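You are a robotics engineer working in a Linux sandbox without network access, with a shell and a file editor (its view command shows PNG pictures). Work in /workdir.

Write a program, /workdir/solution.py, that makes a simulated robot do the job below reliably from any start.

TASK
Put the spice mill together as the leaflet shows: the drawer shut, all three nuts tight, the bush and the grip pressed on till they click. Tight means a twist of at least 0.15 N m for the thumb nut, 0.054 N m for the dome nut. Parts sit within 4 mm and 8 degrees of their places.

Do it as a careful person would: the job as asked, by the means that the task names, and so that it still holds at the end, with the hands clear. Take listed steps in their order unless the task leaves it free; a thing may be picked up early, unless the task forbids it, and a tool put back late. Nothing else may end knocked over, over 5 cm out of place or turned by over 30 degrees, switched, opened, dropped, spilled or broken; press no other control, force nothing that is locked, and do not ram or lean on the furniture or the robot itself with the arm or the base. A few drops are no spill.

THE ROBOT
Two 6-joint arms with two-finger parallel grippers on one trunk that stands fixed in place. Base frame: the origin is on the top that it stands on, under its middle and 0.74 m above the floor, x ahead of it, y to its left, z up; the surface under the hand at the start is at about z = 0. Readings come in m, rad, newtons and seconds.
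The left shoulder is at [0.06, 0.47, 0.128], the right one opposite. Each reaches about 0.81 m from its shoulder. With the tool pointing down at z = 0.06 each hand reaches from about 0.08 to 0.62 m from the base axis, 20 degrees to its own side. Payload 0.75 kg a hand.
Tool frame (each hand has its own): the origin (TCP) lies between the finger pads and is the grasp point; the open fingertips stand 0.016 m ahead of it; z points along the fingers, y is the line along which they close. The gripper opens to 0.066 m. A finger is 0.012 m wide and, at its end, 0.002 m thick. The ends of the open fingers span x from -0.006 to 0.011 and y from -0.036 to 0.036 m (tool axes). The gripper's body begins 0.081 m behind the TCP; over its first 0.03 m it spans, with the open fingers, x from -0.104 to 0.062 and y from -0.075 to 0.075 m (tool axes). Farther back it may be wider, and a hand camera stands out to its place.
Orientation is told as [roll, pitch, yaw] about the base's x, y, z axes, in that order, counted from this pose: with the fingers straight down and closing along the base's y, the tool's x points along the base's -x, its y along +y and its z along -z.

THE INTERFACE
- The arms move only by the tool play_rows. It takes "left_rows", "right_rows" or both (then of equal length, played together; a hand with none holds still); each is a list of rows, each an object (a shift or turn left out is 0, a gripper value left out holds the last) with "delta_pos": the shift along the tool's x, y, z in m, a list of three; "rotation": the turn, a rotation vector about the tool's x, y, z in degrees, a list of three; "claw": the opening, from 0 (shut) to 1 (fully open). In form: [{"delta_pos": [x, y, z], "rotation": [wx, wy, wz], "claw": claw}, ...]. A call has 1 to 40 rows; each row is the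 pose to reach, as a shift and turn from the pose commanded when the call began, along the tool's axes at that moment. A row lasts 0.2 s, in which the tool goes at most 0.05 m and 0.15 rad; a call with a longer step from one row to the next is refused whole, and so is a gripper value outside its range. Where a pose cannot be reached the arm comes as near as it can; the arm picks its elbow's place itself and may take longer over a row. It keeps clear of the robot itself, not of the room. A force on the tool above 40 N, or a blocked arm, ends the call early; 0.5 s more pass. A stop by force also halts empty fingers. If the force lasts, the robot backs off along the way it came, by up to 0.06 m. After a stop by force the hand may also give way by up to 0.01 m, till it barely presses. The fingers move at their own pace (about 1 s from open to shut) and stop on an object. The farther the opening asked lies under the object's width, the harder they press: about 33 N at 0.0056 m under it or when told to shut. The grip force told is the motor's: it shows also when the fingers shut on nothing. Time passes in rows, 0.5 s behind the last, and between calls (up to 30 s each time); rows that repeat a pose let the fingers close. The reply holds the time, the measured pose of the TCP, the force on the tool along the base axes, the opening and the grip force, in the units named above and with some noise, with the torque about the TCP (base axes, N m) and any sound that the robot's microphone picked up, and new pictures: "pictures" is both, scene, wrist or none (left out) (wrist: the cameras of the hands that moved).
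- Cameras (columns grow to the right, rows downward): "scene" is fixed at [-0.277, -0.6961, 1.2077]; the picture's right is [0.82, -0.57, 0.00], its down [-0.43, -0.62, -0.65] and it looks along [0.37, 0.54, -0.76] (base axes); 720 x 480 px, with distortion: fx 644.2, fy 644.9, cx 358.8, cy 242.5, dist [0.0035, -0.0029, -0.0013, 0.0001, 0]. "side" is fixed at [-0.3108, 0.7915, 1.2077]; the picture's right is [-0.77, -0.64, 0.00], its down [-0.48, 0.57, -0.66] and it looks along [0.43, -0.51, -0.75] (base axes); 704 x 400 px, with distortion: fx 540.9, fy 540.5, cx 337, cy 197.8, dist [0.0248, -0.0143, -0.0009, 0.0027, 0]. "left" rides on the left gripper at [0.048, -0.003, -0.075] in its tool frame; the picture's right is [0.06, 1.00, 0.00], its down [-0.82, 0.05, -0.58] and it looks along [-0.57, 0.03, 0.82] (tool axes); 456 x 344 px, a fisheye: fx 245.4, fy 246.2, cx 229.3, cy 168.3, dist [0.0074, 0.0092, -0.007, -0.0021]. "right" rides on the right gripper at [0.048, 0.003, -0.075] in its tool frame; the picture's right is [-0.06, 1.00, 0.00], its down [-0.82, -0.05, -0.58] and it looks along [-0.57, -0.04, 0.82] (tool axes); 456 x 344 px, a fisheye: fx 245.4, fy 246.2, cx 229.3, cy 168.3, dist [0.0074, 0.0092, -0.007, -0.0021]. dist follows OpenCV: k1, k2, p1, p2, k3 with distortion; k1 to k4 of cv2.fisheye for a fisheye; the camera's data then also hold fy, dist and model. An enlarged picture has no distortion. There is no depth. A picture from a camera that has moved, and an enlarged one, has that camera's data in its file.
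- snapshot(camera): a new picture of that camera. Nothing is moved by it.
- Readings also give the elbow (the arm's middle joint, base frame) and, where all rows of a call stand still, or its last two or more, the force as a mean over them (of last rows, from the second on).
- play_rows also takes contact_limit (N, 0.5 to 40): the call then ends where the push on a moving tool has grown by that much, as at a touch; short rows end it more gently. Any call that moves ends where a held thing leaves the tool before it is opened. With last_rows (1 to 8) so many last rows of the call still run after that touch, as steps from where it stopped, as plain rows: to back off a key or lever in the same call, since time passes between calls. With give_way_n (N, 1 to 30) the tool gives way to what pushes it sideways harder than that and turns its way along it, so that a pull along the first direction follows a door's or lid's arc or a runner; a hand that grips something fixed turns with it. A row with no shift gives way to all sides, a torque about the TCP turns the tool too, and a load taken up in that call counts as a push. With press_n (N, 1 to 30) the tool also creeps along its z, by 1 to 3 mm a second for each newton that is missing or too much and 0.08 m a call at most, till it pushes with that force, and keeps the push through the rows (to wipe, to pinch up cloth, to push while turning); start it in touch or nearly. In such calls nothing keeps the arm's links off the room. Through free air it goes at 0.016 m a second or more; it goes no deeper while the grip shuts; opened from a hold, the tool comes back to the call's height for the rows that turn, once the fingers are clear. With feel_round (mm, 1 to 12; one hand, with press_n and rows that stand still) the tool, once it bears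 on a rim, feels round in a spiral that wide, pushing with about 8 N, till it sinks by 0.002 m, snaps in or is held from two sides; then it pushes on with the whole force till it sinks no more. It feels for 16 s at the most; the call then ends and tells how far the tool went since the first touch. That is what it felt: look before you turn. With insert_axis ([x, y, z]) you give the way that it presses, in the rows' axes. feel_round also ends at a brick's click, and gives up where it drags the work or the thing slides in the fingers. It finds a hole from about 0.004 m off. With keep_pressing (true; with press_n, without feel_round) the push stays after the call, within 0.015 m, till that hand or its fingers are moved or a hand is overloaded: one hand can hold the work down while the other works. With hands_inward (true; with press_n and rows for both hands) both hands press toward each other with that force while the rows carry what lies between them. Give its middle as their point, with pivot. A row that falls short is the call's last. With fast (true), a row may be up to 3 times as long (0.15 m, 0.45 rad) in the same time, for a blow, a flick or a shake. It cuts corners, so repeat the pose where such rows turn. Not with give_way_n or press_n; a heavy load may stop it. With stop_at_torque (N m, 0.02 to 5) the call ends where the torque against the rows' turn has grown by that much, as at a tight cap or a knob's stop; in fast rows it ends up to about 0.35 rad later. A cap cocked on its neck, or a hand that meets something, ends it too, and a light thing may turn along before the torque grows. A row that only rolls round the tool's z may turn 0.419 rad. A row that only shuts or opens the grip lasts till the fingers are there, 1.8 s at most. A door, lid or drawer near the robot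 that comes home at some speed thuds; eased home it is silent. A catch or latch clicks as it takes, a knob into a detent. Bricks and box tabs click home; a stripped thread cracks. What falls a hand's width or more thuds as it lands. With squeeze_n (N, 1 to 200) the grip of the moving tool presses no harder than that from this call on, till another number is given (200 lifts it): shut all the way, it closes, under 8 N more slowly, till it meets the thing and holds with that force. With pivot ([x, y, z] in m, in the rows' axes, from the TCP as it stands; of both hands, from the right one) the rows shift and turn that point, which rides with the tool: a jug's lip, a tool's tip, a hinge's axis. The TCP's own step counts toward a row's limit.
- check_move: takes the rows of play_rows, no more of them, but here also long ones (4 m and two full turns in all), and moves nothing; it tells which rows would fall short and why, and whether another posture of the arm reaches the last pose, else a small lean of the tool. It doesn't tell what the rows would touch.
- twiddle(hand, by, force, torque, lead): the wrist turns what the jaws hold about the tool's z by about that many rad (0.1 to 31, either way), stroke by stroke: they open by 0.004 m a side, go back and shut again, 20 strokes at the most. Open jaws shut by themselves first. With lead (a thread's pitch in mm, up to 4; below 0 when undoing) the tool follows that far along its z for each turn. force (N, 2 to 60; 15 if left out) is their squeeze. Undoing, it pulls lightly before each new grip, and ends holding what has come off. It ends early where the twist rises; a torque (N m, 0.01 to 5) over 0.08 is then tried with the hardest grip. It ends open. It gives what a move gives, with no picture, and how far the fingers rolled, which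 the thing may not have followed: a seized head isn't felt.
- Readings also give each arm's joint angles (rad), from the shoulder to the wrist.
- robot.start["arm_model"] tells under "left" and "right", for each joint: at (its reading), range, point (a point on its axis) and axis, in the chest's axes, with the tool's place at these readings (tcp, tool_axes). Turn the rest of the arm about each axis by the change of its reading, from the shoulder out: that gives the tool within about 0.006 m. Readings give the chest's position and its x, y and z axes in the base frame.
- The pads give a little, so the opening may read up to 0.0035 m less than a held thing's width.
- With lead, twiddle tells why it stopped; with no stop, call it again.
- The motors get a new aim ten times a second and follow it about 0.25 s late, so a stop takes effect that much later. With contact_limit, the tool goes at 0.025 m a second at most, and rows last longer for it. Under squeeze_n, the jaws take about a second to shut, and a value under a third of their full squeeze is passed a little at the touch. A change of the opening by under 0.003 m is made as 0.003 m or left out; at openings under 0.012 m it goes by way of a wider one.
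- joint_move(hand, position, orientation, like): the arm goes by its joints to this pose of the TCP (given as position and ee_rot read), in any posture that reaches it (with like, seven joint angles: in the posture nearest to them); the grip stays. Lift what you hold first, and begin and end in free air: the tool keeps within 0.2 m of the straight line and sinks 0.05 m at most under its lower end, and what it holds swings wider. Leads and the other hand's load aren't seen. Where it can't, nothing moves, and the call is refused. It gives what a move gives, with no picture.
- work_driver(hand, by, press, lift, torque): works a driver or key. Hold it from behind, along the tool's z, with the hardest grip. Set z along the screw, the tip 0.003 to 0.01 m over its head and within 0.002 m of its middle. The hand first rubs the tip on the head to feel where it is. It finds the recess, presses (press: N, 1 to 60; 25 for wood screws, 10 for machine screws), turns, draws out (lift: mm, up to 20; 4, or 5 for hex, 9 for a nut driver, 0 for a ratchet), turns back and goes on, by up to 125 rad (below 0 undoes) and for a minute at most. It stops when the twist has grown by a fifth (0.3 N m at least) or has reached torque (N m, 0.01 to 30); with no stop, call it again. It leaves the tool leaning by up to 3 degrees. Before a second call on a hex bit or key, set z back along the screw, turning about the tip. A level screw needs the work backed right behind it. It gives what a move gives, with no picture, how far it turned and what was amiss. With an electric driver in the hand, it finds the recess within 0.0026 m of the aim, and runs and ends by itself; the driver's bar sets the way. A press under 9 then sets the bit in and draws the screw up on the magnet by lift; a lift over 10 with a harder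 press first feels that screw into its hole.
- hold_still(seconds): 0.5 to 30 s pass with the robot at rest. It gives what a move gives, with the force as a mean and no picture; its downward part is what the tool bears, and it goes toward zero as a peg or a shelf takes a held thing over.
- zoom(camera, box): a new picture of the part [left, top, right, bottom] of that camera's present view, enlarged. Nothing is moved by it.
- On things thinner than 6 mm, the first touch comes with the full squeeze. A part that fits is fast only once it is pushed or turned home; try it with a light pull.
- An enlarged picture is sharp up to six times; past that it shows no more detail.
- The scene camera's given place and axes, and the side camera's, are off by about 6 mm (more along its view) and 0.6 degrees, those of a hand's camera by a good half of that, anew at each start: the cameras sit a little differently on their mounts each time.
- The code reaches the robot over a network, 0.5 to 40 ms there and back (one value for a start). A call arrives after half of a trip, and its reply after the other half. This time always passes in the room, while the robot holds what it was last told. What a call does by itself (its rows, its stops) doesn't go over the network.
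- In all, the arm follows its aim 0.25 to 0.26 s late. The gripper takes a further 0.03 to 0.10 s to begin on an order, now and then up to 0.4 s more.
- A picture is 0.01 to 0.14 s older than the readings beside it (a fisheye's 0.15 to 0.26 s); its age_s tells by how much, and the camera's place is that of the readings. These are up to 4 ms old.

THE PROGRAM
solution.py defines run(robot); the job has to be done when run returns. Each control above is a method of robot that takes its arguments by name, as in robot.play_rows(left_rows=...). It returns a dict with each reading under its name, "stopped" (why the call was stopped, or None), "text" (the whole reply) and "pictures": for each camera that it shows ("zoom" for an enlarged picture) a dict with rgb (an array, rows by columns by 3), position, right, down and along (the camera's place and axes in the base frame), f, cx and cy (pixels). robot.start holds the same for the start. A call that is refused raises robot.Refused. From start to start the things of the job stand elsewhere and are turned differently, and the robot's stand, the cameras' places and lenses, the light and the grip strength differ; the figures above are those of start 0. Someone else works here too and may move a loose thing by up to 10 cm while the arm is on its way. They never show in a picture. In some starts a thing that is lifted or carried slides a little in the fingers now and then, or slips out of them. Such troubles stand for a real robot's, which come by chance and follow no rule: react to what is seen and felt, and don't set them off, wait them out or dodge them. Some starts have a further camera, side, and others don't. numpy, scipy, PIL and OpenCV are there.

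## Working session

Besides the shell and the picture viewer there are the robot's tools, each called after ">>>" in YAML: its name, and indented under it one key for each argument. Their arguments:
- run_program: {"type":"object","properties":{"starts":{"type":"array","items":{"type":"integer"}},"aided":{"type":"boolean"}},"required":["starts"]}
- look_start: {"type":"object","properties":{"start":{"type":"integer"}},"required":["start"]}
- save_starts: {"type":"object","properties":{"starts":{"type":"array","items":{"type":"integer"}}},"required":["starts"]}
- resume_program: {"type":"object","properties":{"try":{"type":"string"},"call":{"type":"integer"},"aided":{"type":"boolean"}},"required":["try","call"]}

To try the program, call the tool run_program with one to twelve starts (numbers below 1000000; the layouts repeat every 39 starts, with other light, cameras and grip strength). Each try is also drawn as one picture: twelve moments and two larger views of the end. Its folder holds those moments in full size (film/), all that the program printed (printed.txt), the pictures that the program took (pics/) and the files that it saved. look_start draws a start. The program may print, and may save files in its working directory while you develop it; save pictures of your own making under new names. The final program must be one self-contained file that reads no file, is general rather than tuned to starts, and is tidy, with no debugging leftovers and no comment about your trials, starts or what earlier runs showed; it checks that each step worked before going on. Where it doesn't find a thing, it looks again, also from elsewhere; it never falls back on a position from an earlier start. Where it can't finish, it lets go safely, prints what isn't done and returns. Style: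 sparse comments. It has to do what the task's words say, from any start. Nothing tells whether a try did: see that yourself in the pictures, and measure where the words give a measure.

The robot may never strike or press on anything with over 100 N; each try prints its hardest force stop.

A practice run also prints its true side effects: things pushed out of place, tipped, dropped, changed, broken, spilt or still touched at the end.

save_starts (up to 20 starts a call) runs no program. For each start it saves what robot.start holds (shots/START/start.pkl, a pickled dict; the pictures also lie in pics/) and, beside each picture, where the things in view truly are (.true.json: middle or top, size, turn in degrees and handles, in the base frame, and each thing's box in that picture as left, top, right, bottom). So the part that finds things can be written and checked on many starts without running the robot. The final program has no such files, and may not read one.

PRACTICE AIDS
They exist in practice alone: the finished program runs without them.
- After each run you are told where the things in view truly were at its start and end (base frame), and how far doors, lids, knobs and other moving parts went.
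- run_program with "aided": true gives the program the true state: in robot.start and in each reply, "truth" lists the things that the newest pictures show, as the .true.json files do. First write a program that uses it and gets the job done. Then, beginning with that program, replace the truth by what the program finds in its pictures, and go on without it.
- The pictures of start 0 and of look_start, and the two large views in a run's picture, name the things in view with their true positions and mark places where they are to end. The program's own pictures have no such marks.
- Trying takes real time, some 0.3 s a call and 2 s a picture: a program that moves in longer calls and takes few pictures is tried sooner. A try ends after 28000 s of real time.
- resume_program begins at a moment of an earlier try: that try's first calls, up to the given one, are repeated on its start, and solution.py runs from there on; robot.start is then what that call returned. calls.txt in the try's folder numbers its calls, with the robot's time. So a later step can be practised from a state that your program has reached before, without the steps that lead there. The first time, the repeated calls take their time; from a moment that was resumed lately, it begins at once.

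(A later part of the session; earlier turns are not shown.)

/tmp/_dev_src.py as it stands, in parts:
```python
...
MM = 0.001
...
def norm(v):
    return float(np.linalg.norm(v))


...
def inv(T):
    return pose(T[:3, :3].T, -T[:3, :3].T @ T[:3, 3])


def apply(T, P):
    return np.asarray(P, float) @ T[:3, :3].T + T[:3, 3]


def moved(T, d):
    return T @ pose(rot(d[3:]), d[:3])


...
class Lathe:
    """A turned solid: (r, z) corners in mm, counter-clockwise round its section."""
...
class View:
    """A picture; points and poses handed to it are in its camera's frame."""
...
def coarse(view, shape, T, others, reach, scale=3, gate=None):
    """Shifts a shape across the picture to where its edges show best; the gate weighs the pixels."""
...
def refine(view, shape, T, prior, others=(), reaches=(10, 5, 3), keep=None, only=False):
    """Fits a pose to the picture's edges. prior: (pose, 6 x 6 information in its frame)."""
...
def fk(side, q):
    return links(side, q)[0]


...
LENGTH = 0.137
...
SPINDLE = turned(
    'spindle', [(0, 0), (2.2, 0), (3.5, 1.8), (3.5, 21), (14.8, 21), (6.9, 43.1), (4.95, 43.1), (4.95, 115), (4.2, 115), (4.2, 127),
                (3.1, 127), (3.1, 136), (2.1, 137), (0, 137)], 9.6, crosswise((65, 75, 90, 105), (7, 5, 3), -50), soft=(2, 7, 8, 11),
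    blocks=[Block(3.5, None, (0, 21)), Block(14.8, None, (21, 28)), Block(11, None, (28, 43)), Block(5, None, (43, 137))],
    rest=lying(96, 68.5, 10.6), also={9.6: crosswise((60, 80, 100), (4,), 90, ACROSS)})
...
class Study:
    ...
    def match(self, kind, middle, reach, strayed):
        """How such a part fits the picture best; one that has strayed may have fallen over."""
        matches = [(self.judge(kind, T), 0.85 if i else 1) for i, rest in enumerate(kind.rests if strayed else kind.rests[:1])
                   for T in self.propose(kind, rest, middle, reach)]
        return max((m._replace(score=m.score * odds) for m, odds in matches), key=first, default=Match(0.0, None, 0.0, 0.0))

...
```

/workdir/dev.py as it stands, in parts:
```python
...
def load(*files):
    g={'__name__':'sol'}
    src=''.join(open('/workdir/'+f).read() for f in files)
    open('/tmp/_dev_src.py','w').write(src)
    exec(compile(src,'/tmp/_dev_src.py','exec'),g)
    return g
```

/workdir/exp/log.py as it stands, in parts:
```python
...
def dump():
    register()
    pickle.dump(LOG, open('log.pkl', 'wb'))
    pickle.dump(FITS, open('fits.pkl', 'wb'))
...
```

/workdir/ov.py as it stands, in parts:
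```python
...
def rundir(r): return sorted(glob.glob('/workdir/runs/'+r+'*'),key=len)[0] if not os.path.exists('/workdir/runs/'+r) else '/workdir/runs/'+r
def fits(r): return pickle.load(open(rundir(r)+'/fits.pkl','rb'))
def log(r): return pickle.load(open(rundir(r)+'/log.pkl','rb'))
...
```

```bash
cd /workdir; export OMP_NUM_THREADS=1; python3 - <<'E'
from ov import *
for r in ('035_start44','035_start59'):
    F=fits(r); print(r,[(k,round(float(f[4]),2)) for k,f in F.items() if f[1] is not None and len(f[1])==1][-14:])
E
grep -n -B8 -A3 "fallen?" runs/035_start44/trace.txt runs/035_start59/trace.txt | cut -c1-170; S=0.7 python3 ov.py 035_start44:287,289 035_start59:538,540
```

```text
035_start44 [((963, 140400781553216), 0.06), ((965, 140400781546944), 0.05), ((965, 140400781549248), 0.16), ((965, 140400781549440), 0.16), ((965, 140400781549888), 0.05), ((965, 140400781551808), 0.09), ((965, 140400781553216), 0.05), ((967, 140400784416768), 0.09), ((967, 140400781546944), 0.05), ((967, 140400781549248), 0.1), ((967, 140400781549440), 0.05), ((967, 140400781549888), 0.06), ((967, 140400781551808), 0.09), ((967, 140400781553216), 0.09)]
035_start59 [((1298, 140177435538048), 0.01), ((1300, 140177435534080), 0.02), ((1300, 140177435534720), 0.02), ((1300, 140177435536640), 0.02), ((1300, 140177435538048), 0.18), ((1302, 140177435536640), 0.03), ((1302, 140177435538048), 0.06), ((1304, 140177435538048), 0.09), ((1306, 140177435538048), 0.14), ((1308, 140177438976384), 0.08), ((1308, 140177435534080), 0.0), ((1308, 140177435534720), 0.02), ((1308, 140177435536640), 0.0), ((1308, 140177435538048), 0.13)]
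runs/035_start44/trace.txt-81-266   frame 0.45 [-0.71 -1.55 -0.1 ] [ 0.04 -0.02  0.1 ]
runs/035_start44/trace.txt-82-267   enter [-0.71 -1.54 72.9 ]
runs/035_start44/trace.txt-83-274   settle True 5 [ 0.73 -0.41  0.31] -> [-0.05 -0.06  1.69 -0.35 -0.34 -0.09]
runs/035_start44/trace.txt-84-277   feed 3 left -2.08 [ -0.55   0.2  -10.08  -0.04  -0.12   0.1 ] F [ 0.4 -0.5  0.7]
runs/035_start44/trace.txt-85-279   feed 2 left 6.89 [-0.87  0.29  1.89  0.11  0.35 -0.07] F [-3.  -1.4  9. ]
runs/035_start44/trace.txt-86-284   TRUE grinding spindle [ -0.   0. 125.] 135.00 0 [0.057, 0.194] 
runs/035_start44/trace.txt-87-284        mine [ -0.27  -1.5  126.29]
runs/035_start44/trace.txt-88-287   tip 0.12 [ -0.76  -1.64 192.9 ] 0 [45.0]
runs/035_start44/trace.txt:89:289   fallen? 0.12 0.20 49.96
runs/035_start44/trace.txt-90-289 TROUBLE the spindle has fallen over
runs/035_start44/trace.txt-91-295   plan spindle 7.0s right final 4.04 [-10.03  19.08] [0. 0.] lean [10, 40]
runs/035_start44/trace.txt-92-299   sight spindle 0.00 0.00 [4.54 9.64 0.  ] 49.96
--
runs/035_start59/trace.txt-189-514   frame 0.30 [1.92 0.46 0.01] [-0.01  0.05 -0.17]
runs/035_start59/trace.txt-190-515   enter [ 1.9   0.45 73.01]
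runs/035_start59/trace.txt-191-526   settle True 9 [ 0.61 -2.15  0.7 ] -> [-0.34  0.15  0.54 -0.4  -0.06  0.34]
runs/035_start59/trace.txt-192-528   feed 2 left -0.46 [ 0.17 -0.28 -8.46  0.37 -0.12 -0.4 ] F [-0.5  0.5  0.5]
runs/035_start59/trace.txt-193-530   feed 2 left 6.20 [-0.19  0.11  1.2  -0.2   0.33 -0.1 ] F [ 1.4  2.6 10.7]
runs/035_start59/trace.txt-194-535   TRUE grinding spindle [ -0.  -0. 125.] -46.00 0 [0.057, 0.194] 
runs/035_start59/trace.txt-195-535        mine [  1.97   0.87 125.71]
runs/035_start59/trace.txt-196-538   tip 0.15 [-10.45  11.62 191.99] 0 [44.0]
runs/035_start59/trace.txt:197:540   fallen? 0.15 0.22 70.71
runs/035_start59/trace.txt-198-540 TROUBLE the spindle has fallen over
runs/035_start59/trace.txt-199-546   plan spindle 6.1s left relay 2.51 [-16.31  18.95] [  35.81 -184.52] lean [24, 1]
runs/035_start59/trace.txt-200-549   sight spindle 0.04 0.16 [-3.44  5.48  0.  ] 70.71
```

View /workdir/v/a.png

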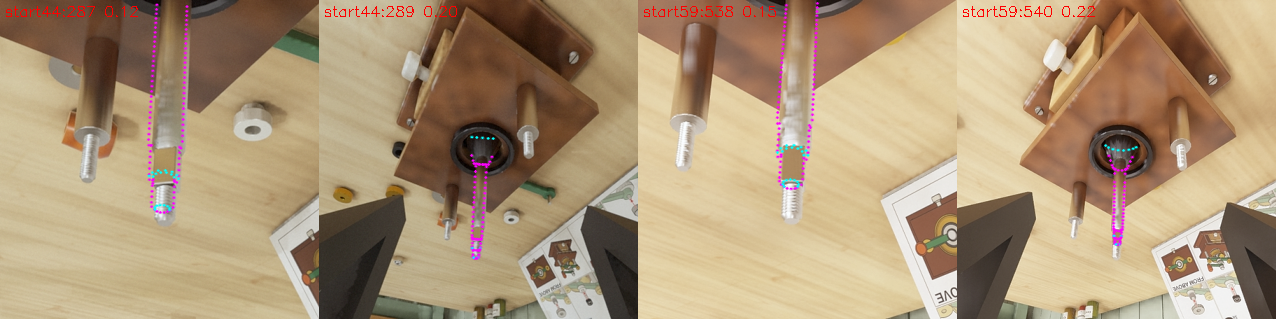

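```bash
cd /workdir; cat > t65.py <<'E'
import glob,re,sys
for d in sorted(glob.glob('runs/0[23][0-9]_start*')):
    try: L=open(d+'/trace.txt').read().splitlines()
    except Exception: continue
    out=[]
    for l in L:
        m=re.match(r'\d+ == (\d+) (\w+)',l)
        if m: step=m.group(2)[:3]; continue
        m=re.match(r'(\d+)   tip (\S+) \[ *(\S+) +(\S+) ',l)
        if m: out.append('%s:%s(%d,%d)'%(step,m.group(2)[1:],round(float(m.group(3))),round(float(m.group(4)))))
        if 'TRUE grinding' in l: out.append('tilt'+l.split(']')[1].split()[1])
    if out and d>'runs/028': print(d[5:],' '.join(out))
E
python3 t65.py | sed 's/start//' | cut -c1-200; ls runs/035_start45; tail -30 runs/035_start45/printed.txt | cut -c1-200
```

```text
calls.txt
ck_1.pkl
ck_10.pkl
ck_11.pkl
ck_12.pkl
ck_13.pkl
ck_14.pkl
ck_15.pkl
ck_16.pkl
ck_17.pkl
ck_18.pkl
ck_2.pkl
ck_3.pkl
ck_4.pkl
ck_5.pkl
ck_6.pkl
ck_7.pkl
ck_8.pkl
ck_9.pkl
ck_end.pkl
film
film.png
fits.pkl
log.pkl
pics
printed.txt
solution.py
trace.txtTraceback (most recent call last):
  File "/workdir/t65.py", line 10, in <module>
    if m: out.append('%s:%s(%d,%d)'%(step,m.group(2)[1:],round(float(m.group(3))),round(float(m.group(4)))))
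                                     ^^^^
NameError: name 'step' is not defined
```

```bash
cd /workdir; sed -i 's/    out=\[\]/    out=[]; step="?"/' t65.py; python3 t65.py | sed 's/start//' | cut -c1-200
```

```text
029_0 tilt0 tilt0 rin:.38(-1,1) tilt0 hop:.31(-1,0) bri:.65(2,18)
029_35 tilt0 rin:.37(0,0) tilt0 hop:.46(0,0) bri:.36(-1,0) bus:.46(0,0) spa:.28(1,0) col:.29(0,0) cra:.19(1,-1) dom:.13(1,-1)
029_8 tilt4 rin:.34(-7,-5) tilt0 hop:.32(-7,-4) hop:.35(-9,-4) bri:.62(-8,-6) bus:.33(0,0) spa:.29(0,-1) col:.23(-1,0) cra:.19(0,0) dom:.15(1,0)
031_39 tilt0 tilt0 rin:.30(0,0) tilt0 hop:.28(-1,-1) bri:.32(-1,-1) bus:.37(1,0) spa:.08(0,0) col:.30(0,0) cra:.13(0,0) dom:.10(0,0)
031_41 tilt0 rin:.27(0,-1) tilt0 hop:.35(0,0) bri:.28(0,-1) bus:.34(0,-1) spa:.19(1,-1) col:.19(0,-1) cra:.17(0,-1) dom:.08(0,0)
031_42 tilt96 tilt0 rin:.30(1,-1) tilt0 rin:.34(1,0) tilt0 hop:.31(-1,3) bri:.26(0,-1)
031_44 tilt0
031_45 tilt62 rin:.12(0,0) tilt0 rin:.10(0,0) tilt0 rin:.11(0,0) tilt0 rin:.11(0,0) tilt0 rin:.08(0,0) tilt0 rin:.13(3,20) tilt0 rin:.20(-12,32) tilt0 rin:.17(-13,31) tilt0
031_46 tilt96 tilt0 rin:.15(1,-1) tilt0 hop:.33(1,0) bri:.18(3,9) bri:.23(1,1) bus:.31(1,0) spa:.28(1,1) col:.21(1,0) cra:.21(1,0) dom:.08(0,0)
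031_51 tilt96 tilt0 rin:.26(0,1) tilt0 rin:.32(1,1) tilt0 hop:.41(-1,-1) bri:.32(-1,-1) bus:.36(0,1) spa:.26(0,1) col:.32(1,1) cra:.23(0,1) dom:.09(0,0)
031_58 tilt0 rin:.28(0,0) tilt0 hop:.36(-3,2) bri:.32(0,1) bus:.38(0,0) spa:.34(0,0) col:.35(0,0) cra:.14(0,0) dom:.33(0,-1)
031_59 tilt96 tilt0 rin:.29(0,0) tilt0 hop:.39(0,1) bri:.28(-1,-1) bus:.33(0,0) spa:.22(1,-1) col:.24(0,-1)
031_64 tilt0
031_66 tilt0 rin:.30(0,0) tilt0 rin:.29(1,0) tilt0
031_75 tilt0 tilt96 tilt0 rin:.23(-1,0) tilt0 hop:.18(-1,0) bri:.27(1,0) bus:.34(0,0) spa:.32(1,-1) col:.29(0,-1) cra:.21(0,-1) dom:.16(0,0)
033_41 tilt0
033_46 tilt0
034_46 tilt0 tilt0 tilt2 tilt0
034_58 tilt0 tilt0 tilt0 tilt0
035_39 tilt0 tilt0 spi:.29(0,-1) rin:.29(0,-1) tilt0 hop:.27(-2,-1) bri:.26(-1,-2) bus:.36(0,-1) spa:.22(0,1) col:.28(0,-1) cra:.20(0,1) dom:.26(0,2) dom:.14(0,1)
035_42 tilt96 tilt0 spi:.24(0,1) rin:.28(1,0) tilt0 hop:.32(-1,3) bri:.26(0,-2) bus:.35(0,0) spa:.26(0,0) col:.23(0,0) cra:.24(1,-1) dom:.09(0,0) dom:.29(1,0)
035_44 tilt0 spi:.12(-1,-2)
035_45 tilt0 spi:.29(1,-1) rin:.27(-1,3) tilt0 hop:.35(-2,2) bri:.27(0,2) bus:.29(0,2) spa:.25(1,0) col:.17(1,0) cra:.16(1,0) dom:.06(0,0)
035_49 tilt0 tilt0 spi:.21(2,-3) rin:.30(0,0) tilt0 hop:.21(-3,3) bri:.30(0,-1) bus:.44(0,0) spa:.20(1,1) col:.13(0,0) cra:.12(0,0) dom:.21(2,0)
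035_51 tilt0 spi:.29(1,-1) rin:.25(0,0) tilt0 hop:.35(-2,-1) bri:.29(0,0) bus:.35(0,0) spa:.21(-1,0) col:.26(0,1) cra:.18(1,0) dom:.08(0,0)
035_53 tilt0 spi:.21(2,-3) rin:.29(0,-1) tilt0 hop:.36(-2,2) bri:.26(-1,-2) bus:.29(0,-1) spa:.35(1,0) col:.36(1,0) cra:.11(0,0) dom:.17(0,-1)
035_59 tilt96 tilt0 spi:.15(-10,12)
035_64 tilt0 tilt0 spi:.28(0,1) rin:.28(-1,-3) tilt0 hop:.32(0,1) bri:.37(0,-1) bus:.25(0,0) spa:.23(0,0) col:.17(0,0) cra:.17(0,-1) dom:.16(0,-1)
035_66 tilt0 spi:.30(0,0) rin:.28(0,0) tilt0 hop:.30(0,0) bri:.33(0,1) bus:.28(0,0) spa:.23(0,0) col:.21(1,0) cra:.19(0,0) dom:.16(0,0)
035_72 tilt0 spi:.25(1,-1) rin:.31(0,0) tilt0 hop:.34(-1,0) bri:.37(0,0) bus:.21(1,1) spa:.35(1,0) col:.13(1,1) cra:.14(0,0) dom:.31(1,0)
035_77 tilt96 tilt0 spi:.35(-2,3) rin:.34(0,0) tilt0 hop:.35(0,1) bri:.29(-1,-1) bus:.42(0,0) spa:.18(1,0) col:.10(0,0) col:.21(0,0) cra:.15(0,-1) dom:.11(0,0)
```

```bash
cd /workdir; cat exp/log.py | head -90; sed -n '/^def coarse/,$p' src/vis.py; cat /tmp/sub.py
```

```text
import pickle, time, sys, types, traceback, base64, zlib, io
LOG, FITS, NOTE = [], {}, ['']
class Proxy:
    def __init__(self, robot, n=0):
        self.r, self.n, self.start, self.Refused, self.truth, self.t = robot, n, robot.start, robot.Refused, None, robot.start['t']
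    def __getattr__(self, name):
        def call(**k):
            out = getattr(self.r, name)(**k)
            self.n += 1
            self.t = out.get('t', self.t)
            if out.get('truth'): self.truth = out['truth']
            for p in (out.get('pictures') or {}).values():
                p['n'], p['truth'] = self.n, out.get('truth')
            if out.get('stopped'): say('STOP', name, out['stopped'])
            for line in out['text'].split('\n'):
                if 'sound' in line or 'heard' in line: say('   ', line)
            LOG.append(dict(tag='call', n=self.n, name=name, text=out['text'], args={a: b for a, b in k.items() if 'rows' not in a}))
            return out
        return call
ROBOT = [None]
def say(*a):
    with np.printoptions(precision=2, suppress=True, linewidth=200):
        line = '%d ' % ROBOT[0].n + ' '.join(('%.2f' % x if isinstance(x, float) else str(x)) for x in a)
    with open('trace.txt', 'a') as f: f.write(line + '\n')
def six(d): return np.r_[d[:3] / MM, d[3:] / DEG]
def hook(cls, name):
    def deco(f):
        old = getattr(cls, name)
        setattr(cls, name, lambda *a, **k: f(old, *a, **k))
    return deco
@hook(Arm, 'send')
def _(old, self, aims, *a, **k):
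    before = self.read.copy()
    ok = old(self, aims, *a, **k)
    LOG.append(dict(tag='move', n=ROBOT[0].n, side=self.side, before=before, read=self.read.copy(), sent=self.sent.copy(), t=ROBOT[0].t, f=self.force, tq=self.torque, opening=self.opening,
                    stopped=self.stopped, zero=self.zero.copy(), T=self.T, held=self.held and (self.held.kind.name, self.T @ inv(self.grasp))))
    return ok
@hook(Arm, 'settle')
def _(old, self, T, point=PAD, *a, **k):
    n, e0 = ROBOT[0].n, self.error(T, point)[0] / MM
    ok = old(self, T, point, *a, **k)
    say('  settle', ok, ROBOT[0].n - n, e0, '->', six(np.r_[self.error(T, point)]))
    return ok
@hook(Arm, 'calibrate')
def _(old, self, nominal):
    self.misfits = old(self, nominal)
    return self.misfits
@hook(View, '__init__')
def _(old, self, pic):
    old(self, pic); self.pic = pic
_refine = refine
def refine(view, shape, T, prior, others=(), *a, **k):
    out = _refine(view, shape, T, prior, others, *a, **k)
    key = (view.pic['n'], id(shape) if not k.get('only') else 0)
    if key not in FITS or out[2] > FITS[key][4] :
        FITS[key] = (view.pic, shape, out[0], others, out[2], prior, T)
    return out
_mod = types.ModuleType('sol'); sys.modules['sol'] = _mod
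def register():
    for k, v in list(globals().items()):
        if isinstance(v, type) and v.__module__ == globals().get('__name__'):
            v.__module__ = 'sol'; setattr(_mod, k, v)
def shared():
    return [ROBOT[0], *KINDS, *FRAME_BLOCKS, *FIXTURES]
class Pk(pickle.Pickler):
    def persistent_id(self, o):
        return next((i for i, s in enumerate(self.S) if o is s), None) if isinstance(o, (Proxy, Kind, Block)) else None
class Up(pickle.Unpickler):
    def persistent_load(self, i): return shared()[i]
def checkpoint(job, name, title=''):
    register()
    for a in job.arms: a.wide.maps = {}; a.wide.smooth = a.wide.log = None
    f = io.BytesIO(); p = Pk(f); p.S = shared(); p.dump(job)
    pickle.dump((ROBOT[0].n, f.getvalue()), open('ck_%s.pkl' % name, 'wb'))
    say('==', name, title, 't', ROBOT[0].t)
def restore(path):
    register()
    n, blob = pickle.load(open(path, 'rb'))
    ROBOT[0].n = n
    job = Up(io.BytesIO(blob)).load()
    if not hasattr(job, 'strayed'):
        job.strayed, job.lost_near, job.keep_off = set(), None, [b.placed(job.origin) for b in KEEP_OFF]
        for p in job.parts: p.turned = 0.0
    return job
def dump():
    register()
    pickle.dump(LOG, open('log.pkl', 'wb'))
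    pickle.dump(FITS, open('fits.pkl', 'wb'))
def coarse(view, shape, T, others, reach, scale=3, gate=None):
    """Shifts a shape across the picture to where its edges show best; the gate weighs the pixels."""
    P, px, n, ol, _ = view.outline(shape, T, others, max(7, 1.5 * scale))
    if len(px) < 5:
        return T, 0.0
    total, r = shifts(view, px, n, np.where(ol, 1, 0.5), reach, scale, gate)
    y, x = np.unravel_index(total.argmax(), total.shape)
    mid = px.mean(0)
    a, b = view.rays(np.array([mid, mid + np.array([x - r, y - r]) * scale]))
    return pose(rot(np.cross(a, b))) @ T, total.max()


def refine(view, shape, T, prior, others=(), reaches=(10, 5, 3), keep=None, only=False):
    """Fits a pose to the picture's edges. prior: (pose, 6 x 6 information in its frame)."""
    for reach in reaches:
        P, px, n, ol, idx = view.outline(shape, T, others, only=only)
        if len(px) < 5:
            return T, prior[1], 0.0
        off, g = view.peaks(px, n, reach)
        w0 = g / (g + 0.04) * np.where(ol, 1, 0.6)[:, None] * (g > 0.012)
        for sigma in reach * np.array([0.6, 0.45, 0.3, 0.22]):
            X = apply(T, P)
            now = view.pixels(X)
            G = np.stack([((view.pixels(X + 1e-5 * e) - now) * n).sum(1) for e in T[:3, :3].T], 1) / 1e-5
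            J = np.c_[G, np.cross(P, G)]
            r = off + ((px - now) * n).sum(1)[:, None]
            w = w0 / (1 + (r / sigma)**2)**2
            pick = w.argmax(1)[:, None]
            r, w = np.take_along_axis(r, pick, 1)[:, 0], np.take_along_axis(w, pick, 1)[:, 0]
            H = (J.T * w) @ J / 4
            T = moved(T, np.linalg.solve(H + prior[1], J.T @ (w * r) / 4 - prior[1] @ offset(prior[0], T)))
    if keep is not None:
        keep.update(P=P, px=px, n=n, r=r, w=w, idx=idx, ol=ol, J=J)
    return T, H, w.sum() / (len(w) + 6)
def sub(path, old, new, count=1):
    s = open(path).read()
    assert s.count(old) >= 1, (path, old[:70])
    assert count != 1 or s.count(old) == 1, ('many', path, old[:70])
    open(path, 'w').write(s.replace(old, new))
def between(path, a, b, new):
    s = open(path).read()
    assert s.count(a) == 1, (path, a, s.count(a))
    i = s.index(a); j = s.index(b, i + 1) if b else len(s)
    open(path, 'w').write(s[:i] + new + s[j:])
```

```bash
cd /workdir; export OMP_NUM_THREADS=1; cat > t66.py <<'E'
from ov import *
import re
cases=[]
for d in sorted(glob.glob('runs/03[1-5]_start*')+glob.glob('runs/029_start*')):
    try: L=open(d+'/trace.txt').read().splitlines(); F=pickle.load(open(d+'/fits.pkl','rb'))
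    except Exception as e: continue
    step='?'
    for l in L:
        m=re.match(r'\d+ == (\d+) (\w+)',l)
        if m: step=m.group(2)[:3]; continue
        m=re.match(r'(\d+)   tip (\S+) \[ *(\S+) +(\S+) ',l)
        if m and step in ('spi','rin','hop','bri','bus'):
            fs=[f for k,f in F.items() if k[0]==int(m.group(1))]
            if fs: cases.append((d[5:].replace('start',''),step,int(m.group(1)),fs[0],float(m.group(3)),float(m.group(4))))
pickle.dump(cases,open('/tmp/tips.pkl','wb')); print(len(cases))
E
python3 t66.py; cat > t67.py <<'E'
from ov import *
cases=pickle.load(open('/tmp/tips.pkl','rb'))
TOP=[Lathe([(0,105),(4.95,105),(4.95,115),(4.2,115),(4.2,127),(3.1,127),(3.1,136),(2.1,137),(0,137)],soft=(0,1,3,4,7))]
for name,step,n,f,x,y in cases:
    view=View(f[0]); P0=f[5][0]; others=f[3]; play=8 if step=='bus' else 20
    grid=np.arange(-(play//4),play//4+1)*4
    leans=[moved(P0,np.r_[0,0,0,a,b,0]*MM/LENGTH) for a in grid for b in grid if math.hypot(a,b)<=play]
    leans.sort(key=lambda T:-coarse(view,SPINDLE.shape,T,others,6)[1])
    tip=lambda T: apply(inv(P0)@T,(0,0,LENGTH))[:2]*1000
    rs=[refine(view,SPINDLE.shape,T,f[5],others,(10,6,4,3)) for T in [P0]+leans[:4]]
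    print(name,step,n,'(%d,%d)'%(x,y),' '.join('%.2f/%.0f'%(r[2],norm(tip(r[0]))) for r in rs))
E
python3 t67.py
```

```text
108
029_0 rin 289 (0,1) 0.35/1 0.35/1 0.10/5 0.19/4 0.11/8
029_0 hop 317 (0,0) 0.29/1 0.29/1 0.22/5 0.22/3 0.07/3
029_0 bri 356 (2,18) 0.18/16 0.19/5 0.13/12 0.36/2 0.42/19
029_35 rin 211 (0,0) 0.35/1 0.35/1 0.22/3 0.16/4 0.16/8
029_35 hop 244 (0,0) 0.44/1 0.44/1 0.37/3 0.25/7 0.19/3
029_35 bri 273 (-1,0) 0.00/1 0.16/15 0.11/19 0.12/19 0.18/2
029_35 bus 453 (0,0) 0.44/0 0.44/0 0.16/7 0.17/4 0.21/4
029_8 rin 251 (-7,-4) 0.09/1 0.32/8 0.10/8 0.17/12 0.18/9
029_8 hop 303 (-7,-3) 0.30/1 0.30/1 0.27/3 0.12/3 0.12/8
029_8 hop 398 (-8,-4) 0.34/2 0.34/2 0.27/4 0.21/8 0.09/5
029_8 bri 452 (-8,-6) 0.28/2 0.21/13 0.16/21 0.28/2 0.13/16
029_8 bus 658 (0,0) 0.32/1 0.32/1 0.21/5 0.22/3 0.11/5
031_39 rin 316 (0,0) 0.30/2 0.30/2 0.19/2 0.20/3 0.15/5
031_39 hop 354 (0,0) 0.28/1 0.28/1 0.17/3 0.24/6 0.29/3
031_39 bri 393 (0,-1) 0.32/1 0.32/1 0.29/4 0.23/4 0.33/8
031_39 bus 617 (0,0) 0.37/1 0.37/1 0.15/4 0.18/4 0.12/5
031_41 rin 324 (0,0) 0.27/1 0.27/1 0.25/5 0.17/4 0.15/10
031_41 hop 363 (0,0) 0.35/1 0.35/1 0.19/5 0.09/3 0.16/3
031_41 bri 401 (0,-1) 0.28/1 0.28/1 0.27/2 0.21/5 0.23/6
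031_41 bus 581 (0,0) 0.34/1 0.34/1 0.20/4 0.14/7 0.13/6
031_42 rin 393 (0,0) 0.30/1 0.30/1 0.20/4 0.10/4 0.14/5
031_42 rin 455 (0,0) 0.34/0 0.34/0 0.21/6 0.18/5 0.08/4
031_42 hop 541 (0,3) 0.26/1 0.26/1 0.31/4 0.09/4 0.15/5
031_42 bri 593 (0,-1) 0.28/2 0.26/5 0.14/8 0.18/6 0.28/2
031_45 rin 254 (0,0) 0.05/1 0.10/20 0.12/20 0.07/18 0.05/20
031_45 rin 306 (0,0) 0.09/0 0.09/16 0.10/16 0.06/17 0.09/12
031_45 rin 357 (0,0) 0.04/0 0.11/20 0.07/19 0.07/19 0.05/19
031_45 rin 408 (0,0) 0.06/0 0.11/20 0.08/15 0.08/17 0.11/9
031_45 rin 466 (0,0) 0.07/0 0.08/16 0.07/16 0.07/13 0.06/20
031_45 rin 513 (2,19) 0.06/0 0.13/20 0.09/17 0.08/20 0.11/18
031_45 rin 565 (-11,32) 0.06/1 0.20/19 0.10/20 0.07/15 0.07/18
031_45 rin 618 (-12,31) 0.17/1 0.09/3 0.17/1 0.11/9 0.11/13
031_46 rin 354 (1,0) 0.13/1 0.13/1 0.15/3 0.12/5 0.13/9
031_46 hop 398 (1,0) 0.33/1 0.33/1 0.22/3 0.12/6 0.19/11
031_46 bri 443 (3,9) 0.19/1 0.17/4 0.13/14 0.18/9 0.08/11
031_46 bri 511 (0,1) 0.19/1 0.23/9 0.15/6 0.09/13 0.17/18
031_46 bus 683 (0,0) 0.31/1 0.31/1 0.16/6 0.12/4 0.11/4
031_51 rin 321 (0,0) 0.26/1 0.26/1 0.20/2 0.07/4 0.09/3
031_51 rin 459 (0,0) 0.32/0 0.32/0 0.25/4 0.20/7 0.17/3
031_51 hop 493 (-1,-1) 0.38/1 0.38/1 0.41/3 0.21/8 0.31/6
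031_51 bri 543 (0,0) 0.32/1 0.32/1 0.32/3 0.13/7 0.13/10
031_51 bus 709 (0,0) 0.36/1 0.36/1 0.15/6 0.10/4 0.22/5
031_58 rin 292 (0,0) 0.28/0 0.28/0 0.21/6 0.14/6 0.20/11
031_58 hop 327 (-2,2) 0.34/2 0.34/2 0.36/4 0.25/8 0.36/5
031_58 bri 363 (0,1) 0.09/1 0.31/4 0.32/3 0.16/9 0.21/4
031_58 bus 559 (0,0) 0.38/0 0.38/0 0.26/4 0.22/6 0.15/4
031_59 rin 416 (0,0) 0.29/0 0.29/0 0.15/4 0.06/6 0.15/12
031_59 hop 496 (0,0) 0.39/0 0.39/0 0.08/6 0.38/3 0.19/11
031_59 bri 532 (0,0) 0.28/2 0.28/2 0.26/4 0.27/2 0.21/3
031_59 bus 716 (0,0) 0.33/0 0.33/0 0.20/4 0.14/5 0.11/8
031_66 rin 328 (0,0) 0.30/1 0.30/1 0.19/4 0.19/11 0.19/7
031_66 rin 473 (0,0) 0.29/0 0.29/0 0.17/5 0.22/4 0.08/13
031_75 rin 357 (0,0) 0.17/1 0.17/1 0.23/2 0.15/6 0.21/10
031_75 hop 398 (-1,0) 0.18/0 0.18/0 0.12/5 0.11/4 0.07/7
031_75 bri 442 (0,0) 0.27/2 0.27/2 0.24/4 0.10/5 0.18/16
031_75 bus 595 (0,0) 0.34/0 0.34/0 0.21/3 0.14/6 0.20/6
035_39 spi 282 (0,0) 0.29/2 0.29/2 0.23/5 0.14/15 0.21/6
035_39 rin 298 (0,-1) 0.29/0 0.29/0 0.08/4 0.20/5 0.21/9
035_39 hop 331 (-1,-1) 0.27/1 0.27/1 0.25/4 0.18/5 0.14/14
035_39 bri 366 (0,-1) 0.26/1 0.26/1 0.17/3 0.12/4 0.14/9
035_39 bus 587 (0,0) 0.36/1 0.36/1 0.19/4 0.14/6 0.18/5
035_42 spi 344 (0,0) 0.24/1 0.24/1 0.19/5 0.15/8 0.14/16
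035_42 rin 363 (0,0) 0.28/1 0.28/1 0.14/3 0.21/7 0.11/7
035_42 hop 409 (0,3) 0.26/1 0.26/1 0.24/10 0.32/4 0.08/16
035_42 bri 453 (0,-1) 0.26/2 0.26/5 0.16/4 0.26/2 0.22/4
035_42 bus 668 (0,0) 0.35/0 0.35/0 0.21/4 0.11/6 0.09/4
035_44 spi 287 (0,-1) 0.11/1 0.11/1 0.10/4 0.12/5 0.10/8
035_45 spi 292 (0,0) 0.29/1 0.24/3 0.29/1 0.26/16 0.22/14
035_45 rin 313 (-1,3) 0.20/1 0.20/1 0.24/8 0.27/5 0.10/12
035_45 hop 351 (-1,1) 0.35/1 0.34/2 0.35/1 0.30/2 0.19/6
035_45 bri 391 (0,2) 0.27/2 0.27/2 0.24/3 0.23/3 0.17/6
035_45 bus 582 (0,1) 0.29/2 0.29/2 0.23/2 0.18/5 0.15/6
035_49 spi 443 (2,-2) 0.30/0 0.18/5 0.21/16 0.21/4 0.30/0
035_49 rin 469 (0,0) 0.18/1 0.30/3 0.22/7 0.18/1 0.19/12
035_49 hop 508 (-2,3) 0.10/1 0.10/1 0.21/5 0.21/7 0.13/3
035_49 bri 581 (0,-1) 0.09/0 0.25/4 0.30/5 0.20/4 0.16/9
035_49 bus 793 (0,0) 0.44/0 0.44/0 0.21/4 0.13/6 0.08/5
035_51 spi 279 (1,0) 0.29/1 0.29/1 0.19/7 0.25/4 0.08/3
035_51 rin 297 (0,0) 0.25/1 0.25/1 0.10/4 0.18/5 0.17/4
035_51 hop 341 (-2,-1) 0.30/1 0.30/1 0.35/3 0.23/7 0.23/11
035_51 bri 403 (0,0) 0.29/2 0.26/3 0.25/3 0.29/2 0.28/4
035_51 bus 581 (0,0) 0.35/0 0.35/0 0.18/6 0.10/4 0.13/4
035_53 spi 312 (2,-3) 0.20/0 0.20/17 0.18/19 0.21/4 0.20/0
035_53 rin 331 (0,0) 0.18/1 0.29/3 0.17/8 0.13/12 0.18/1
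035_53 hop 372 (-1,1) 0.34/1 0.34/1 0.36/3 0.20/8 0.09/5
035_53 bri 411 (0,-1) 0.25/2 0.26/3 0.25/2 0.21/6 0.22/4
035_53 bus 567 (0,0) 0.29/1 0.29/1 0.25/5 0.24/4 0.11/4
035_59 spi 538 (-10,11) 0.13/1 0.15/17 0.14/3 0.13/1 0.15/3
035_64 spi 472 (0,0) 0.28/1 0.26/4 0.28/1 0.18/8 0.26/3
035_64 rin 506 (0,-3) 0.24/0 0.24/0 0.28/4 0.20/7 0.18/12
035_64 hop 544 (0,0) 0.10/1 0.32/4 0.17/6 0.16/6 0.15/15
035_64 bri 587 (0,0) 0.37/2 0.37/2 0.36/2 0.24/5 0.18/8
035_64 bus 742 (0,0) 0.25/0 0.25/0 0.22/4 0.13/6 0.19/4
035_66 spi 344 (0,0) 0.30/0 0.19/8 0.08/6 0.30/0 0.22/12
035_66 rin 364 (0,0) 0.28/0 0.28/0 0.20/6 0.18/3 0.20/8
035_66 hop 422 (0,0) 0.30/1 0.30/1 0.17/6 0.06/4 0.17/14
035_66 bri 496 (0,0) 0.33/1 0.33/1 0.26/4 0.23/4 0.19/19
035_66 bus 668 (0,0) 0.28/0 0.28/0 0.15/6 0.14/3 0.11/4
035_72 spi 316 (1,0) 0.25/1 0.25/1 0.20/3 0.18/5 0.20/12
035_72 rin 333 (0,0) 0.31/1 0.31/1 0.11/4 0.22/6 0.18/9
035_72 hop 373 (0,0) 0.34/1 0.34/1 0.25/4 0.26/1 0.08/4
035_72 bri 426 (0,0) 0.37/0 0.24/14 0.37/0 0.26/16 0.28/14
035_72 bus 632 (0,0) 0.21/1 0.21/1 0.10/4 0.09/5 0.07/8
035_77 spi 355 (-1,3) 0.29/1 0.29/1 0.22/5 0.35/4 0.22/5
035_77 rin 376 (0,0) 0.20/1 0.34/4 0.07/6 0.22/11 0.20/1
035_77 hop 417 (0,1) 0.35/2 0.35/2 0.32/4 0.17/3 0.26/7
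035_77 bri 465 (0,-1) 0.27/0 0.27/0 0.29/3 0.11/6 0.27/9
035_77 bus 686 (0,0) 0.42/0 0.42/0 0.12/5 0.13/4 0.18/4
```

```bash
cd /workdir; grep -n -E "TROUBLE|STOP" runs/035_start64/trace.txt | grep -v "torque grew" | cut -c1-260; awk '$1>=236 && $1<=330' runs/035_start64/trace.txt | cut -c1-220 | head -60
```

```text
76:249 TROUBLE the left arm was stopped: out of reach
85:280 TROUBLE the left arm was stopped: out of reach
94:318 TROUBLE the left arm was stopped: out of reach
364:998 TROUBLE the crank is not to be seen
378:1030 TROUBLE the crank has turned
236   settle True 2 [ 1.54 -1.01 -0.56] -> [-0.14  0.18  0.75 -0.49 -0.49 -0.04]
241   settle True 4 [-0.24  0.93 -3.65] -> [-0.05 -0.94  0.22 -0.35 -0.61  0.24]
249 TROUBLE the left arm was stopped: out of reach
254   settle True 0 [ 0.74 -0.08 -0.11] -> [ 0.74 -0.08 -0.11 -0.02 -0.24 -0.14]
255   feed 1 left -0.10 [-1.49 -0.12 -1.1  -0.2   0.16 -0.07] F [-1.7  0.6  7.9]
260   TRUE mill drawer [158. 417.  21.] -90.00 0 [0.0, 0.042] 
260        mine [155.7  417.1   19.82]
263   plan drawer 0.1s left final 3.34 [126.89 417.06] [-83.   0.] lean [5, 5]
266   sight drawer 0.44 0.49 [2.14 0.46 0.02] 0.05
269   settle True 1 [ 2.   -0.54  1.05] -> [ 0.13 -0.55  1.37 -0.05 -0.5   0.39]
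272   settle True 2 [-0.62 -0.04 -3.65] -> [ 0.35  0.6  -0.27  0.09 -0.4   0.46]
280 TROUBLE the left arm was stopped: out of reach
287   settle True 2 [ 2.9 -0.5  1. ] -> [-0.5   1.22  1.03 -0.   -0.61  0.2 ]
289   feed 2 left 0.37 [ 2.4  -1.53 -0.63 -0.1   0.27 -0.35] F [-2.2 -0.9  8.3]
294   TRUE mill drawer [160. 416.  21.] -90.00 0 [0.0, 0.042] 
294        mine [159.62 415.51  20.23]
297   plan drawer 0.1s left final 5.34 [130.77 415.65] [-83.   0.] lean [5, 5]
300   sight drawer 0.41 0.48 [0.11 0.5  0.11] 0.05
303   settle True 1 [ 2.13 -0.44 -0.73] -> [ 1.27 -0.12  1.28 -0.02 -0.84  0.18]
310   settle True 6 [-1.24  0.82 -3.29] -> [ 0.01  0.21  0.04  0.22 -0.4   0.35]
318 TROUBLE the left arm was stopped: out of reach
324   settle True 0 [0.51 0.42 1.44] -> [ 0.51  0.42  1.44  0.13 -0.18  0.06]
325   feed 1 left 0.11 [-1.29 -0.66 -0.89 -0.16  0.07 -0.11] F [-1.9 -0.4  8. ]
330   TRUE mill drawer [157. 417.  21.] -90.00 0 [0.0, 0.042] 
330        mine [155.86 416.53  20.07]
```

```bash
cd /workdir; awk '$1>=975 && $1<=1075' runs/035_start64/trace.txt | cut -c1-200 | head -60; echo; awk '$1>=785 && $1<=830' runs/035_start77/trace.txt | cut -c1-200 | head -40; echo; awk '$1>=388 && $1<=412' runs/035_start72/trace.txt | cut -c1-200 | head -40
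```

```text
979   TRUE dome nut [ -0.  -2. 193.] -178.00 1 [0.184, 0.203] 
979 == 16 grip t 1376.40
979   plan grip 1.6s right final 1.00 [ 140.37 -104.28] [  0.13 -80.97] lean [34, 50]
982   sight grip 0.36 0.36 [-1.03 -3.13  1.78] 84.54
984   settle True 0 [0.67 1.21 0.85] -> [ 0.67  1.21  0.85  0.4   0.18 -0.22]
987   settle True 2 [-0.32  0.24 -2.98] -> [-0.27  0.56 -0.47  0.46 -0.11 -0.07]
992   hold? 0.25 0.27 [-0.04  0.04  0.22 -0.    0.68  0.  ]
992   hold 0.25 open 26.60 [-0.11  0.09 -0.05 -0.32  1.75  0.  ]
994   pin 0.11 [-3.83  0.08  0.06 -0.53  1.71 13.12] -76.89
996   pin 0.08 [  -1.12   -0.3     0.13    1.55    1.17 -102.06] 167.93
998   pin 0.12 [-3.95  0.33  0.11 -0.09  1.79 13.  ] -77.00
998 TROUBLE the crank is not to be seen
1006   settle True 0 [-0.21  1.31  0.51] -> [-0.21  1.31  0.51  0.09 -0.1  -0.13]
1007   feed 1 left 3.33 [ 2.31  1.39  0.32 -0.1  -0.2  -0.07] F [ 0.  -1.6 10. ]
1012   TRUE crank grip [  65. -217.   13.] -109.00 85 [-0.006, 0.032] 
1012        mine [  65.06 -213.93   14.04]
1012   plan grip 1.9s right final 2.03 [  48.43 -213.9 ] [  0.13 -80.97] lean [35, 50]
1015   sight grip 0.35 0.41 [-0.59 -3.54  1.3 ] 84.64
1017   settle True 0 [-0.58  0.53  0.22] -> [-0.58  0.53  0.22  0.19  0.1  -0.17]
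1019   settle True 1 [ 0.06  0.55 -3.79] -> [ 0.08  0.27 -0.71  0.19  0.08 -0.11]
1024   hold? 0.27 0.38 [ 0.32  0.07 -0.62 -0.07 -0.29 -0.09]
1024   hold 0.38 open 25.80 [ 1.4   0.32  0.05 -0.1  -0.32 -0.  ]
1026   pin 0.07 [-1.53 -0.04  0.02 -0.28  1.95 15.83] -74.17
1028   pin 0.24 [ 1.24  0.59  0.04 -0.92  2.12 26.71] -63.29
1030   pin 0.36 [0.33 0.46 0.01 0.11 0.56 0.08] -63.21
1030 TROUBLE the crank has turned
1038   settle True 0 [ 0.79  0.78 -0.77] -> [ 0.79  0.78 -0.77 -0.08  0.16 -0.12]
1039   feed 1 left 3.30 [ 2.33  0.66 -0.21 -0.12  0.11  0.16] F [-0.6 -2.  11.1]
1044   TRUE crank grip [  65. -212.   13.] -109.00 85 [-0.006, 0.032] 
1044        mine [  64.53 -213.2    14.1 ]
1044   plan grip 1.7s right final 2.04 [  47.91 -213.16] [ 37.64 -73.93] lean [35, 50]
1047   sight grip 0.34 0.43 [-0.73  0.33  1.44] 84.62
1051   settle True 2 [ 1.07  1.03 -1.75] -> [ 0.22  0.79  0.34  0.25 -0.31 -0.32]
1054   settle True 2 [-1.72 -1.16 -3.25] -> [ 0.41  0.49 -0.09  0.06 -0.16 -0.33]
1059   hold? 0.35 0.43 [ 0.17 -0.03 -0.43  0.14 -0.43  0.16]
1059   hold 0.43 open 25.80 [ 0.94  0.07  0.2  -0.47 -0.28  0.  ]
1061   pin 0.27 [-0.23  0.45  0.12 -0.17  0.16 -0.78] -64.00
1061   enter [ 36.98 -74.02 191.  ]
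1064   settle True 1 [ 0.28  0.63 -1.36] -> [ 0.1   0.37  0.16  0.11  0.11 -0.09]
1066   feed 2 left -1.89 [ 0.92 -0.51 -9.89 -0.28 -0.06  0.06] F [1.6 0.8 1.4]
1067   feed 1 left -0.61 [ 0.51 -0.5  -0.61 -0.12 -0.03  0.11] F [1.9 0.2 3.2]
1072   TRUE crank grip [ 36. -74. 194.] 0.00 3 [0.176, 0.212] 
1072        mine [ 37.35 -74.6  192.09]
1072 == 17 press_grip t 1498.80
1075   top 0.18 [-1.04  1.06  0.22]

787   hold? 0.34 0.45 [ 0.55  0.13 -1.14 -0.02  0.42  0.02]
787   hold 0.45 open 39.20 [-0.8   0.11  1.15 -0.09  0.23 -0.  ]
789   tip 0.10 [  0.   0. 193.] 57 [59.0]
789   enter [  0.   0. 193.]
798   settle True 7 [-0.47 -1.29  5.6 ] -> [-0.13  0.13 -0.81  0.35  0.14  0.05]
801   feed 3 left -1.12 [ -1.2   -0.07 -17.12  -0.32   0.44  -0.  ] F [ 3.9  6.1 -0.6]
805   feed 4 left 2.14 [ 0.02  0.52  2.14 -0.25 -0.81  0.11] F [2.5 3.1 4.6]
809   feed 3 left 2.33 [ 0.12  0.56  2.33 -0.16 -1.58  0.06] F [-0.1 -1.3  8.4]
812   feed 2 left 2.20 [ 0.15  0.44  2.2  -0.18 -2.27  0.09] F [ 0.4 -1.2 10.3]
813 TROUBLE the collar does not go home
821   settle True 0 [1.6  0.57 0.96] -> [ 1.6   0.57  0.96  0.26 -0.29  0.36]
822   feed 1 left 1.41 [-0.34 -0.28  0.41 -0.21 -0.04 -0.39] F [-2.3 -0.7  7.7]
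827   TRUE notched collar [ -43. -313.    5.] -96.00 0 [0.0, 0.009] 
827        mine [ -42.22 -311.29    4.71]
827   plan collar 0.5s right final 3.74 [ -42.23 -311.31] [0. 0.] lean [40, 40]
830   sight collar 0.32 0.32 [-0.41 -1.21 -0.03] 0.01

390   TRUE brass hopper [ -0.   0. 112.] 69.00 0 [0.094, 0.129] 
390        mine [ -0.63  -1.49 112.63]
390 == 7 bridge t 487.70
390   plan bridge 0.1s left final 4.59 [-138.04  289.47] [0. 0.] lean [5, 5]
393   sight bridge 0.21 0.22 [-0.99  0.26  0.36] 0.04
400 TROUBLE the fingers missed the bridge
406   plan bridge 0.1s left final 4.39 [-139.03  289.73] [0. 0.] lean [5, 5]
409   sight bridge 0.27 0.29 [-0.06 -0.5   0.3 ] 0.01
412   settle True 1 [ 0.53 -1.65  1.08] -> [ 0.16 -1.38  0.99 -0.2  -0.51 -0.35]
```

```bash
cd /workdir; export OMP_NUM_THREADS=1; python3 - <<'E'
from ov import *
for r,a,b in (('035_start64',243,249),('035_start72',394,398)):
    for e in log(r):
        if a<=e['n']<=b:
            if e['tag']=='call':
                print(e['n'],e['name'],[l[:300] for l in e['text'].splitlines() if not l.startswith(('t:','left_','right_','chest'))])
            else: print('   move',e['side'],e['before'],e['read'],e['sent'],e['T'][:3,3]*1000, 'robot', fk(e['side'],e['read'])[:3,3]*1000)
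E
grep -n "roll" runs/035_start64/trace.txt | tail -8 | cut -c1-150; grep -n "TRUE crank" runs/035_start*/trace.txt | grep -v "\[0.0\|\[-0.0" | cut -c1-150
```

```text
243 play_rows ["left joints allow a turn about the tool's z of: [5.585, -0.349]"]
   move left [1.11 0.15 2.1  0.02 0.96 2.68] [1.11 0.04 2.02 0.02 1.14 2.67] [1.11 0.02 2.01 0.02 1.15 2.67] [-30.07 180.13  80.25] robot [199.8  177.77  82.61]
244 play_rows ["left hand out of reach, approached as far as the arm can: row 18 (row 18: the arm would meet the robot's body; short by 0.007 m and 0.017 rad)", "left joints allow a turn about the tool's z of: [0.698, 0.0]"]
245 joint_move []
   move left [1.11 0.04 2.02 0.02 1.14 2.67] [1.61 0.34 1.51 0.   1.24 1.57] [1.61 0.32 1.5  0.   1.24 1.56] [-185.66   13.06  107.57] robot [ 43.8   12.95 111.3 ]
246 play_rows ["left hand out of reach, approached as far as the arm can: row 4 (row 4: the arm would meet the robot's body; short by 0.023 m and 0.017 rad)", "left joints allow a turn about the tool's z of: [0.873, 0.0]"]
247 joint_move []
   move left [1.61 0.34 1.51 0.   1.24 1.57] [ 1.59  0.42  1.46 -0.03  1.24  1.58] [ 1.59  0.4   1.45 -0.03  1.24  1.58] [-171.43    2.62   82.85] robot [58.21  2.48 86.19]
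248 play_rows ["left hand out of reach, approached as far as the arm can: row 1 (row 1: the arm would meet the robot's body; short by 0.023 m and 0.035 rad)", "left joints allow a turn about the tool's z of: [1.047, -1.047]"]
249 joint_move []
   move left [ 1.59  0.42  1.46 -0.03  1.24  1.58] [ 1.59  0.42  1.46 -0.03  1.23  1.59] [ 1.59  0.4   1.46 -0.04  1.23  1.59] [-170.97    1.58   82.67] robot [58.7   1.46 86.  ]
394 play_rows ["left joints allow a turn about the tool's z of: [4.887, -1.222]"]
   move left [ 0.75 -0.53  2.61 -0.05  1.1   1.81] [ 0.75 -0.53  2.61 -0.05  1.1   1.81] [ 0.76 -0.54  2.6  -0.05  1.1   1.81] [-152.19  270.38   72.45] robot [180.22 370.15  72.88]
395 play_rows ["left hand out of reach, approached as far as the arm can: row 2 (row 2: the arm would meet the robot's body; short by 0.015 m and 0.0 rad)", "left joints allow a turn about the tool's z of: [0.349, 0.0]"]
396 joint_move []
   move left [ 0.75 -0.53  2.61 -0.05  1.1   1.81] [ 0.76 -0.46  2.67 -0.06  0.97  1.82] [ 0.76 -0.46  2.66 -0.06  0.97  1.82] [-153.57  271.49   45.57] robot [179.15 371.51  46.03]
397 play_rows ["left joints allow a turn about the tool's z of: [0.524, 0.0]"]
   move left [ 0.76 -0.46  2.67 -0.06  0.97  1.82] [ 0.76 -0.46  2.67 -0.06  0.97  1.82] [ 0.76 -0.46  2.66 -0.06  0.97  1.82] [-153.59  271.58   45.56] robot [179.12 371.59  46.02]
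398 play_rows ["left hand out of reach, approached as far as the arm can: row 1 (row 1: the arm would meet the robot's body; short by 0.011 m and 0.0 rad)", "left joints allow a turn about the tool's z of: [0.349, 0.0]"]
340:952   roll False -1.48 M 0.01 F [ 0.5  1.  -0.2] tip [  5.62  -4.09 184.95] 19.80
342:956   roll True 1.01 M -0.01 F [ 0.8  2.7 -0.5] tip [  0.15  -2.39 185.26] 20.50
343:958   roll True 2.48 M 0.03 F [0.2 1.6 0.4] tip [ -0.21  -1.74 186.45] 21.30
344:960   roll True 2.49 M 0.03 F [-1.2 -1.3  0. ] tip [ -0.05  -1.99 186.29] 21.30
345:962   roll True 2.49 M 0.04 F [0.4 1.  0.2] tip [  0.21  -2.35 185.44] 20.50
347:965   roll False 2.34 M -0.02 F [0.6 2.5 0.3] tip [ -0.63  -1.73 185.85] 20.50
350:970   roll False 0.31 M 0.01 F [-0.2  0.8 -0.5] tip [ -0.01  -2.79 180.83] 22.00
352:974   roll True 1.95 M 0.06 F [ 1.5  1.8 -0.8] tip [ -0.6   -1.73 182.45] 22.00
runs/035_start42/trace.txt:373:1036   TRUE crank grip [  7. -83. 194.] -146.00 3 [0.176, 0.212] 
runs/035_start42/trace.txt:384:1050   TRUE crank grip [  6. -82. 192.] -147.00 4 [0.174, 0.21] 
runs/035_start45/trace.txt:333:886   TRUE crank grip [  5. -82. 194.] -46.00 3 [0.176, 0.212] 
runs/035_start45/trace.txt:344:902   TRUE crank grip [  4. -82. 193.] -48.00 3 [0.174, 0.211] 
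runs/035_start49/trace.txt:394:1102   TRUE crank grip [ 12. -82. 194.] -46.00 3 [0.176, 0.212] 
runs/035_start49/trace.txt:403:1120   TRUE crank grip [  5. -81. 194.] -50.00 3 [0.176, 0.212] 
runs/035_start51/trace.txt:343:839   TRUE crank grip [  8. -80. 195.] -31.00 2 [0.178, 0.213] 
runs/035_start51/trace.txt:354:857   TRUE crank grip [  5. -79. 194.] -32.00 3 [0.176, 0.212] 
runs/035_start53/trace.txt:334:840   TRUE crank grip [  6. -82. 195.] 167.00 3 [0.177, 0.213] 
runs/035_start53/trace.txt:346:857   TRUE crank grip [  7. -82. 193.] 166.00 3 [0.175, 0.211] 
runs/035_start64/trace.txt:394:1072   TRUE crank grip [ 36. -74. 194.] 0.00 3 [0.176, 0.212] 
runs/035_start64/trace.txt:406:1086   TRUE crank grip [ 33. -76. 193.] -1.00 3 [0.175, 0.211] 
runs/035_start66/trace.txt:404:1007   TRUE crank grip [-23. -76. 196.] -49.00 2 [0.178, 0.214] 
runs/035_start66/trace.txt:416:1022   TRUE crank grip [-23. -76. 194.] -51.00 2 [0.176, 0.212] 
runs/035_start72/trace.txt:340:931   TRUE crank grip [  1. -81. 195.] -62.00 2 [0.177, 0.213] 
runs/035_start72/trace.txt:352:950   TRUE crank grip [ -8. -81. 193.] -67.00 3 [0.175, 0.211] 
runs/035_start77/trace.txt:396:1101   TRUE crank grip [ -5. -82. 194.] -154.00 3 [0.176, 0.212] 
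runs/035_start77/trace.txt:408:1116   TRUE crank grip [-11. -82. 191.] -156.00 5 [0.173, 0.21] 
```

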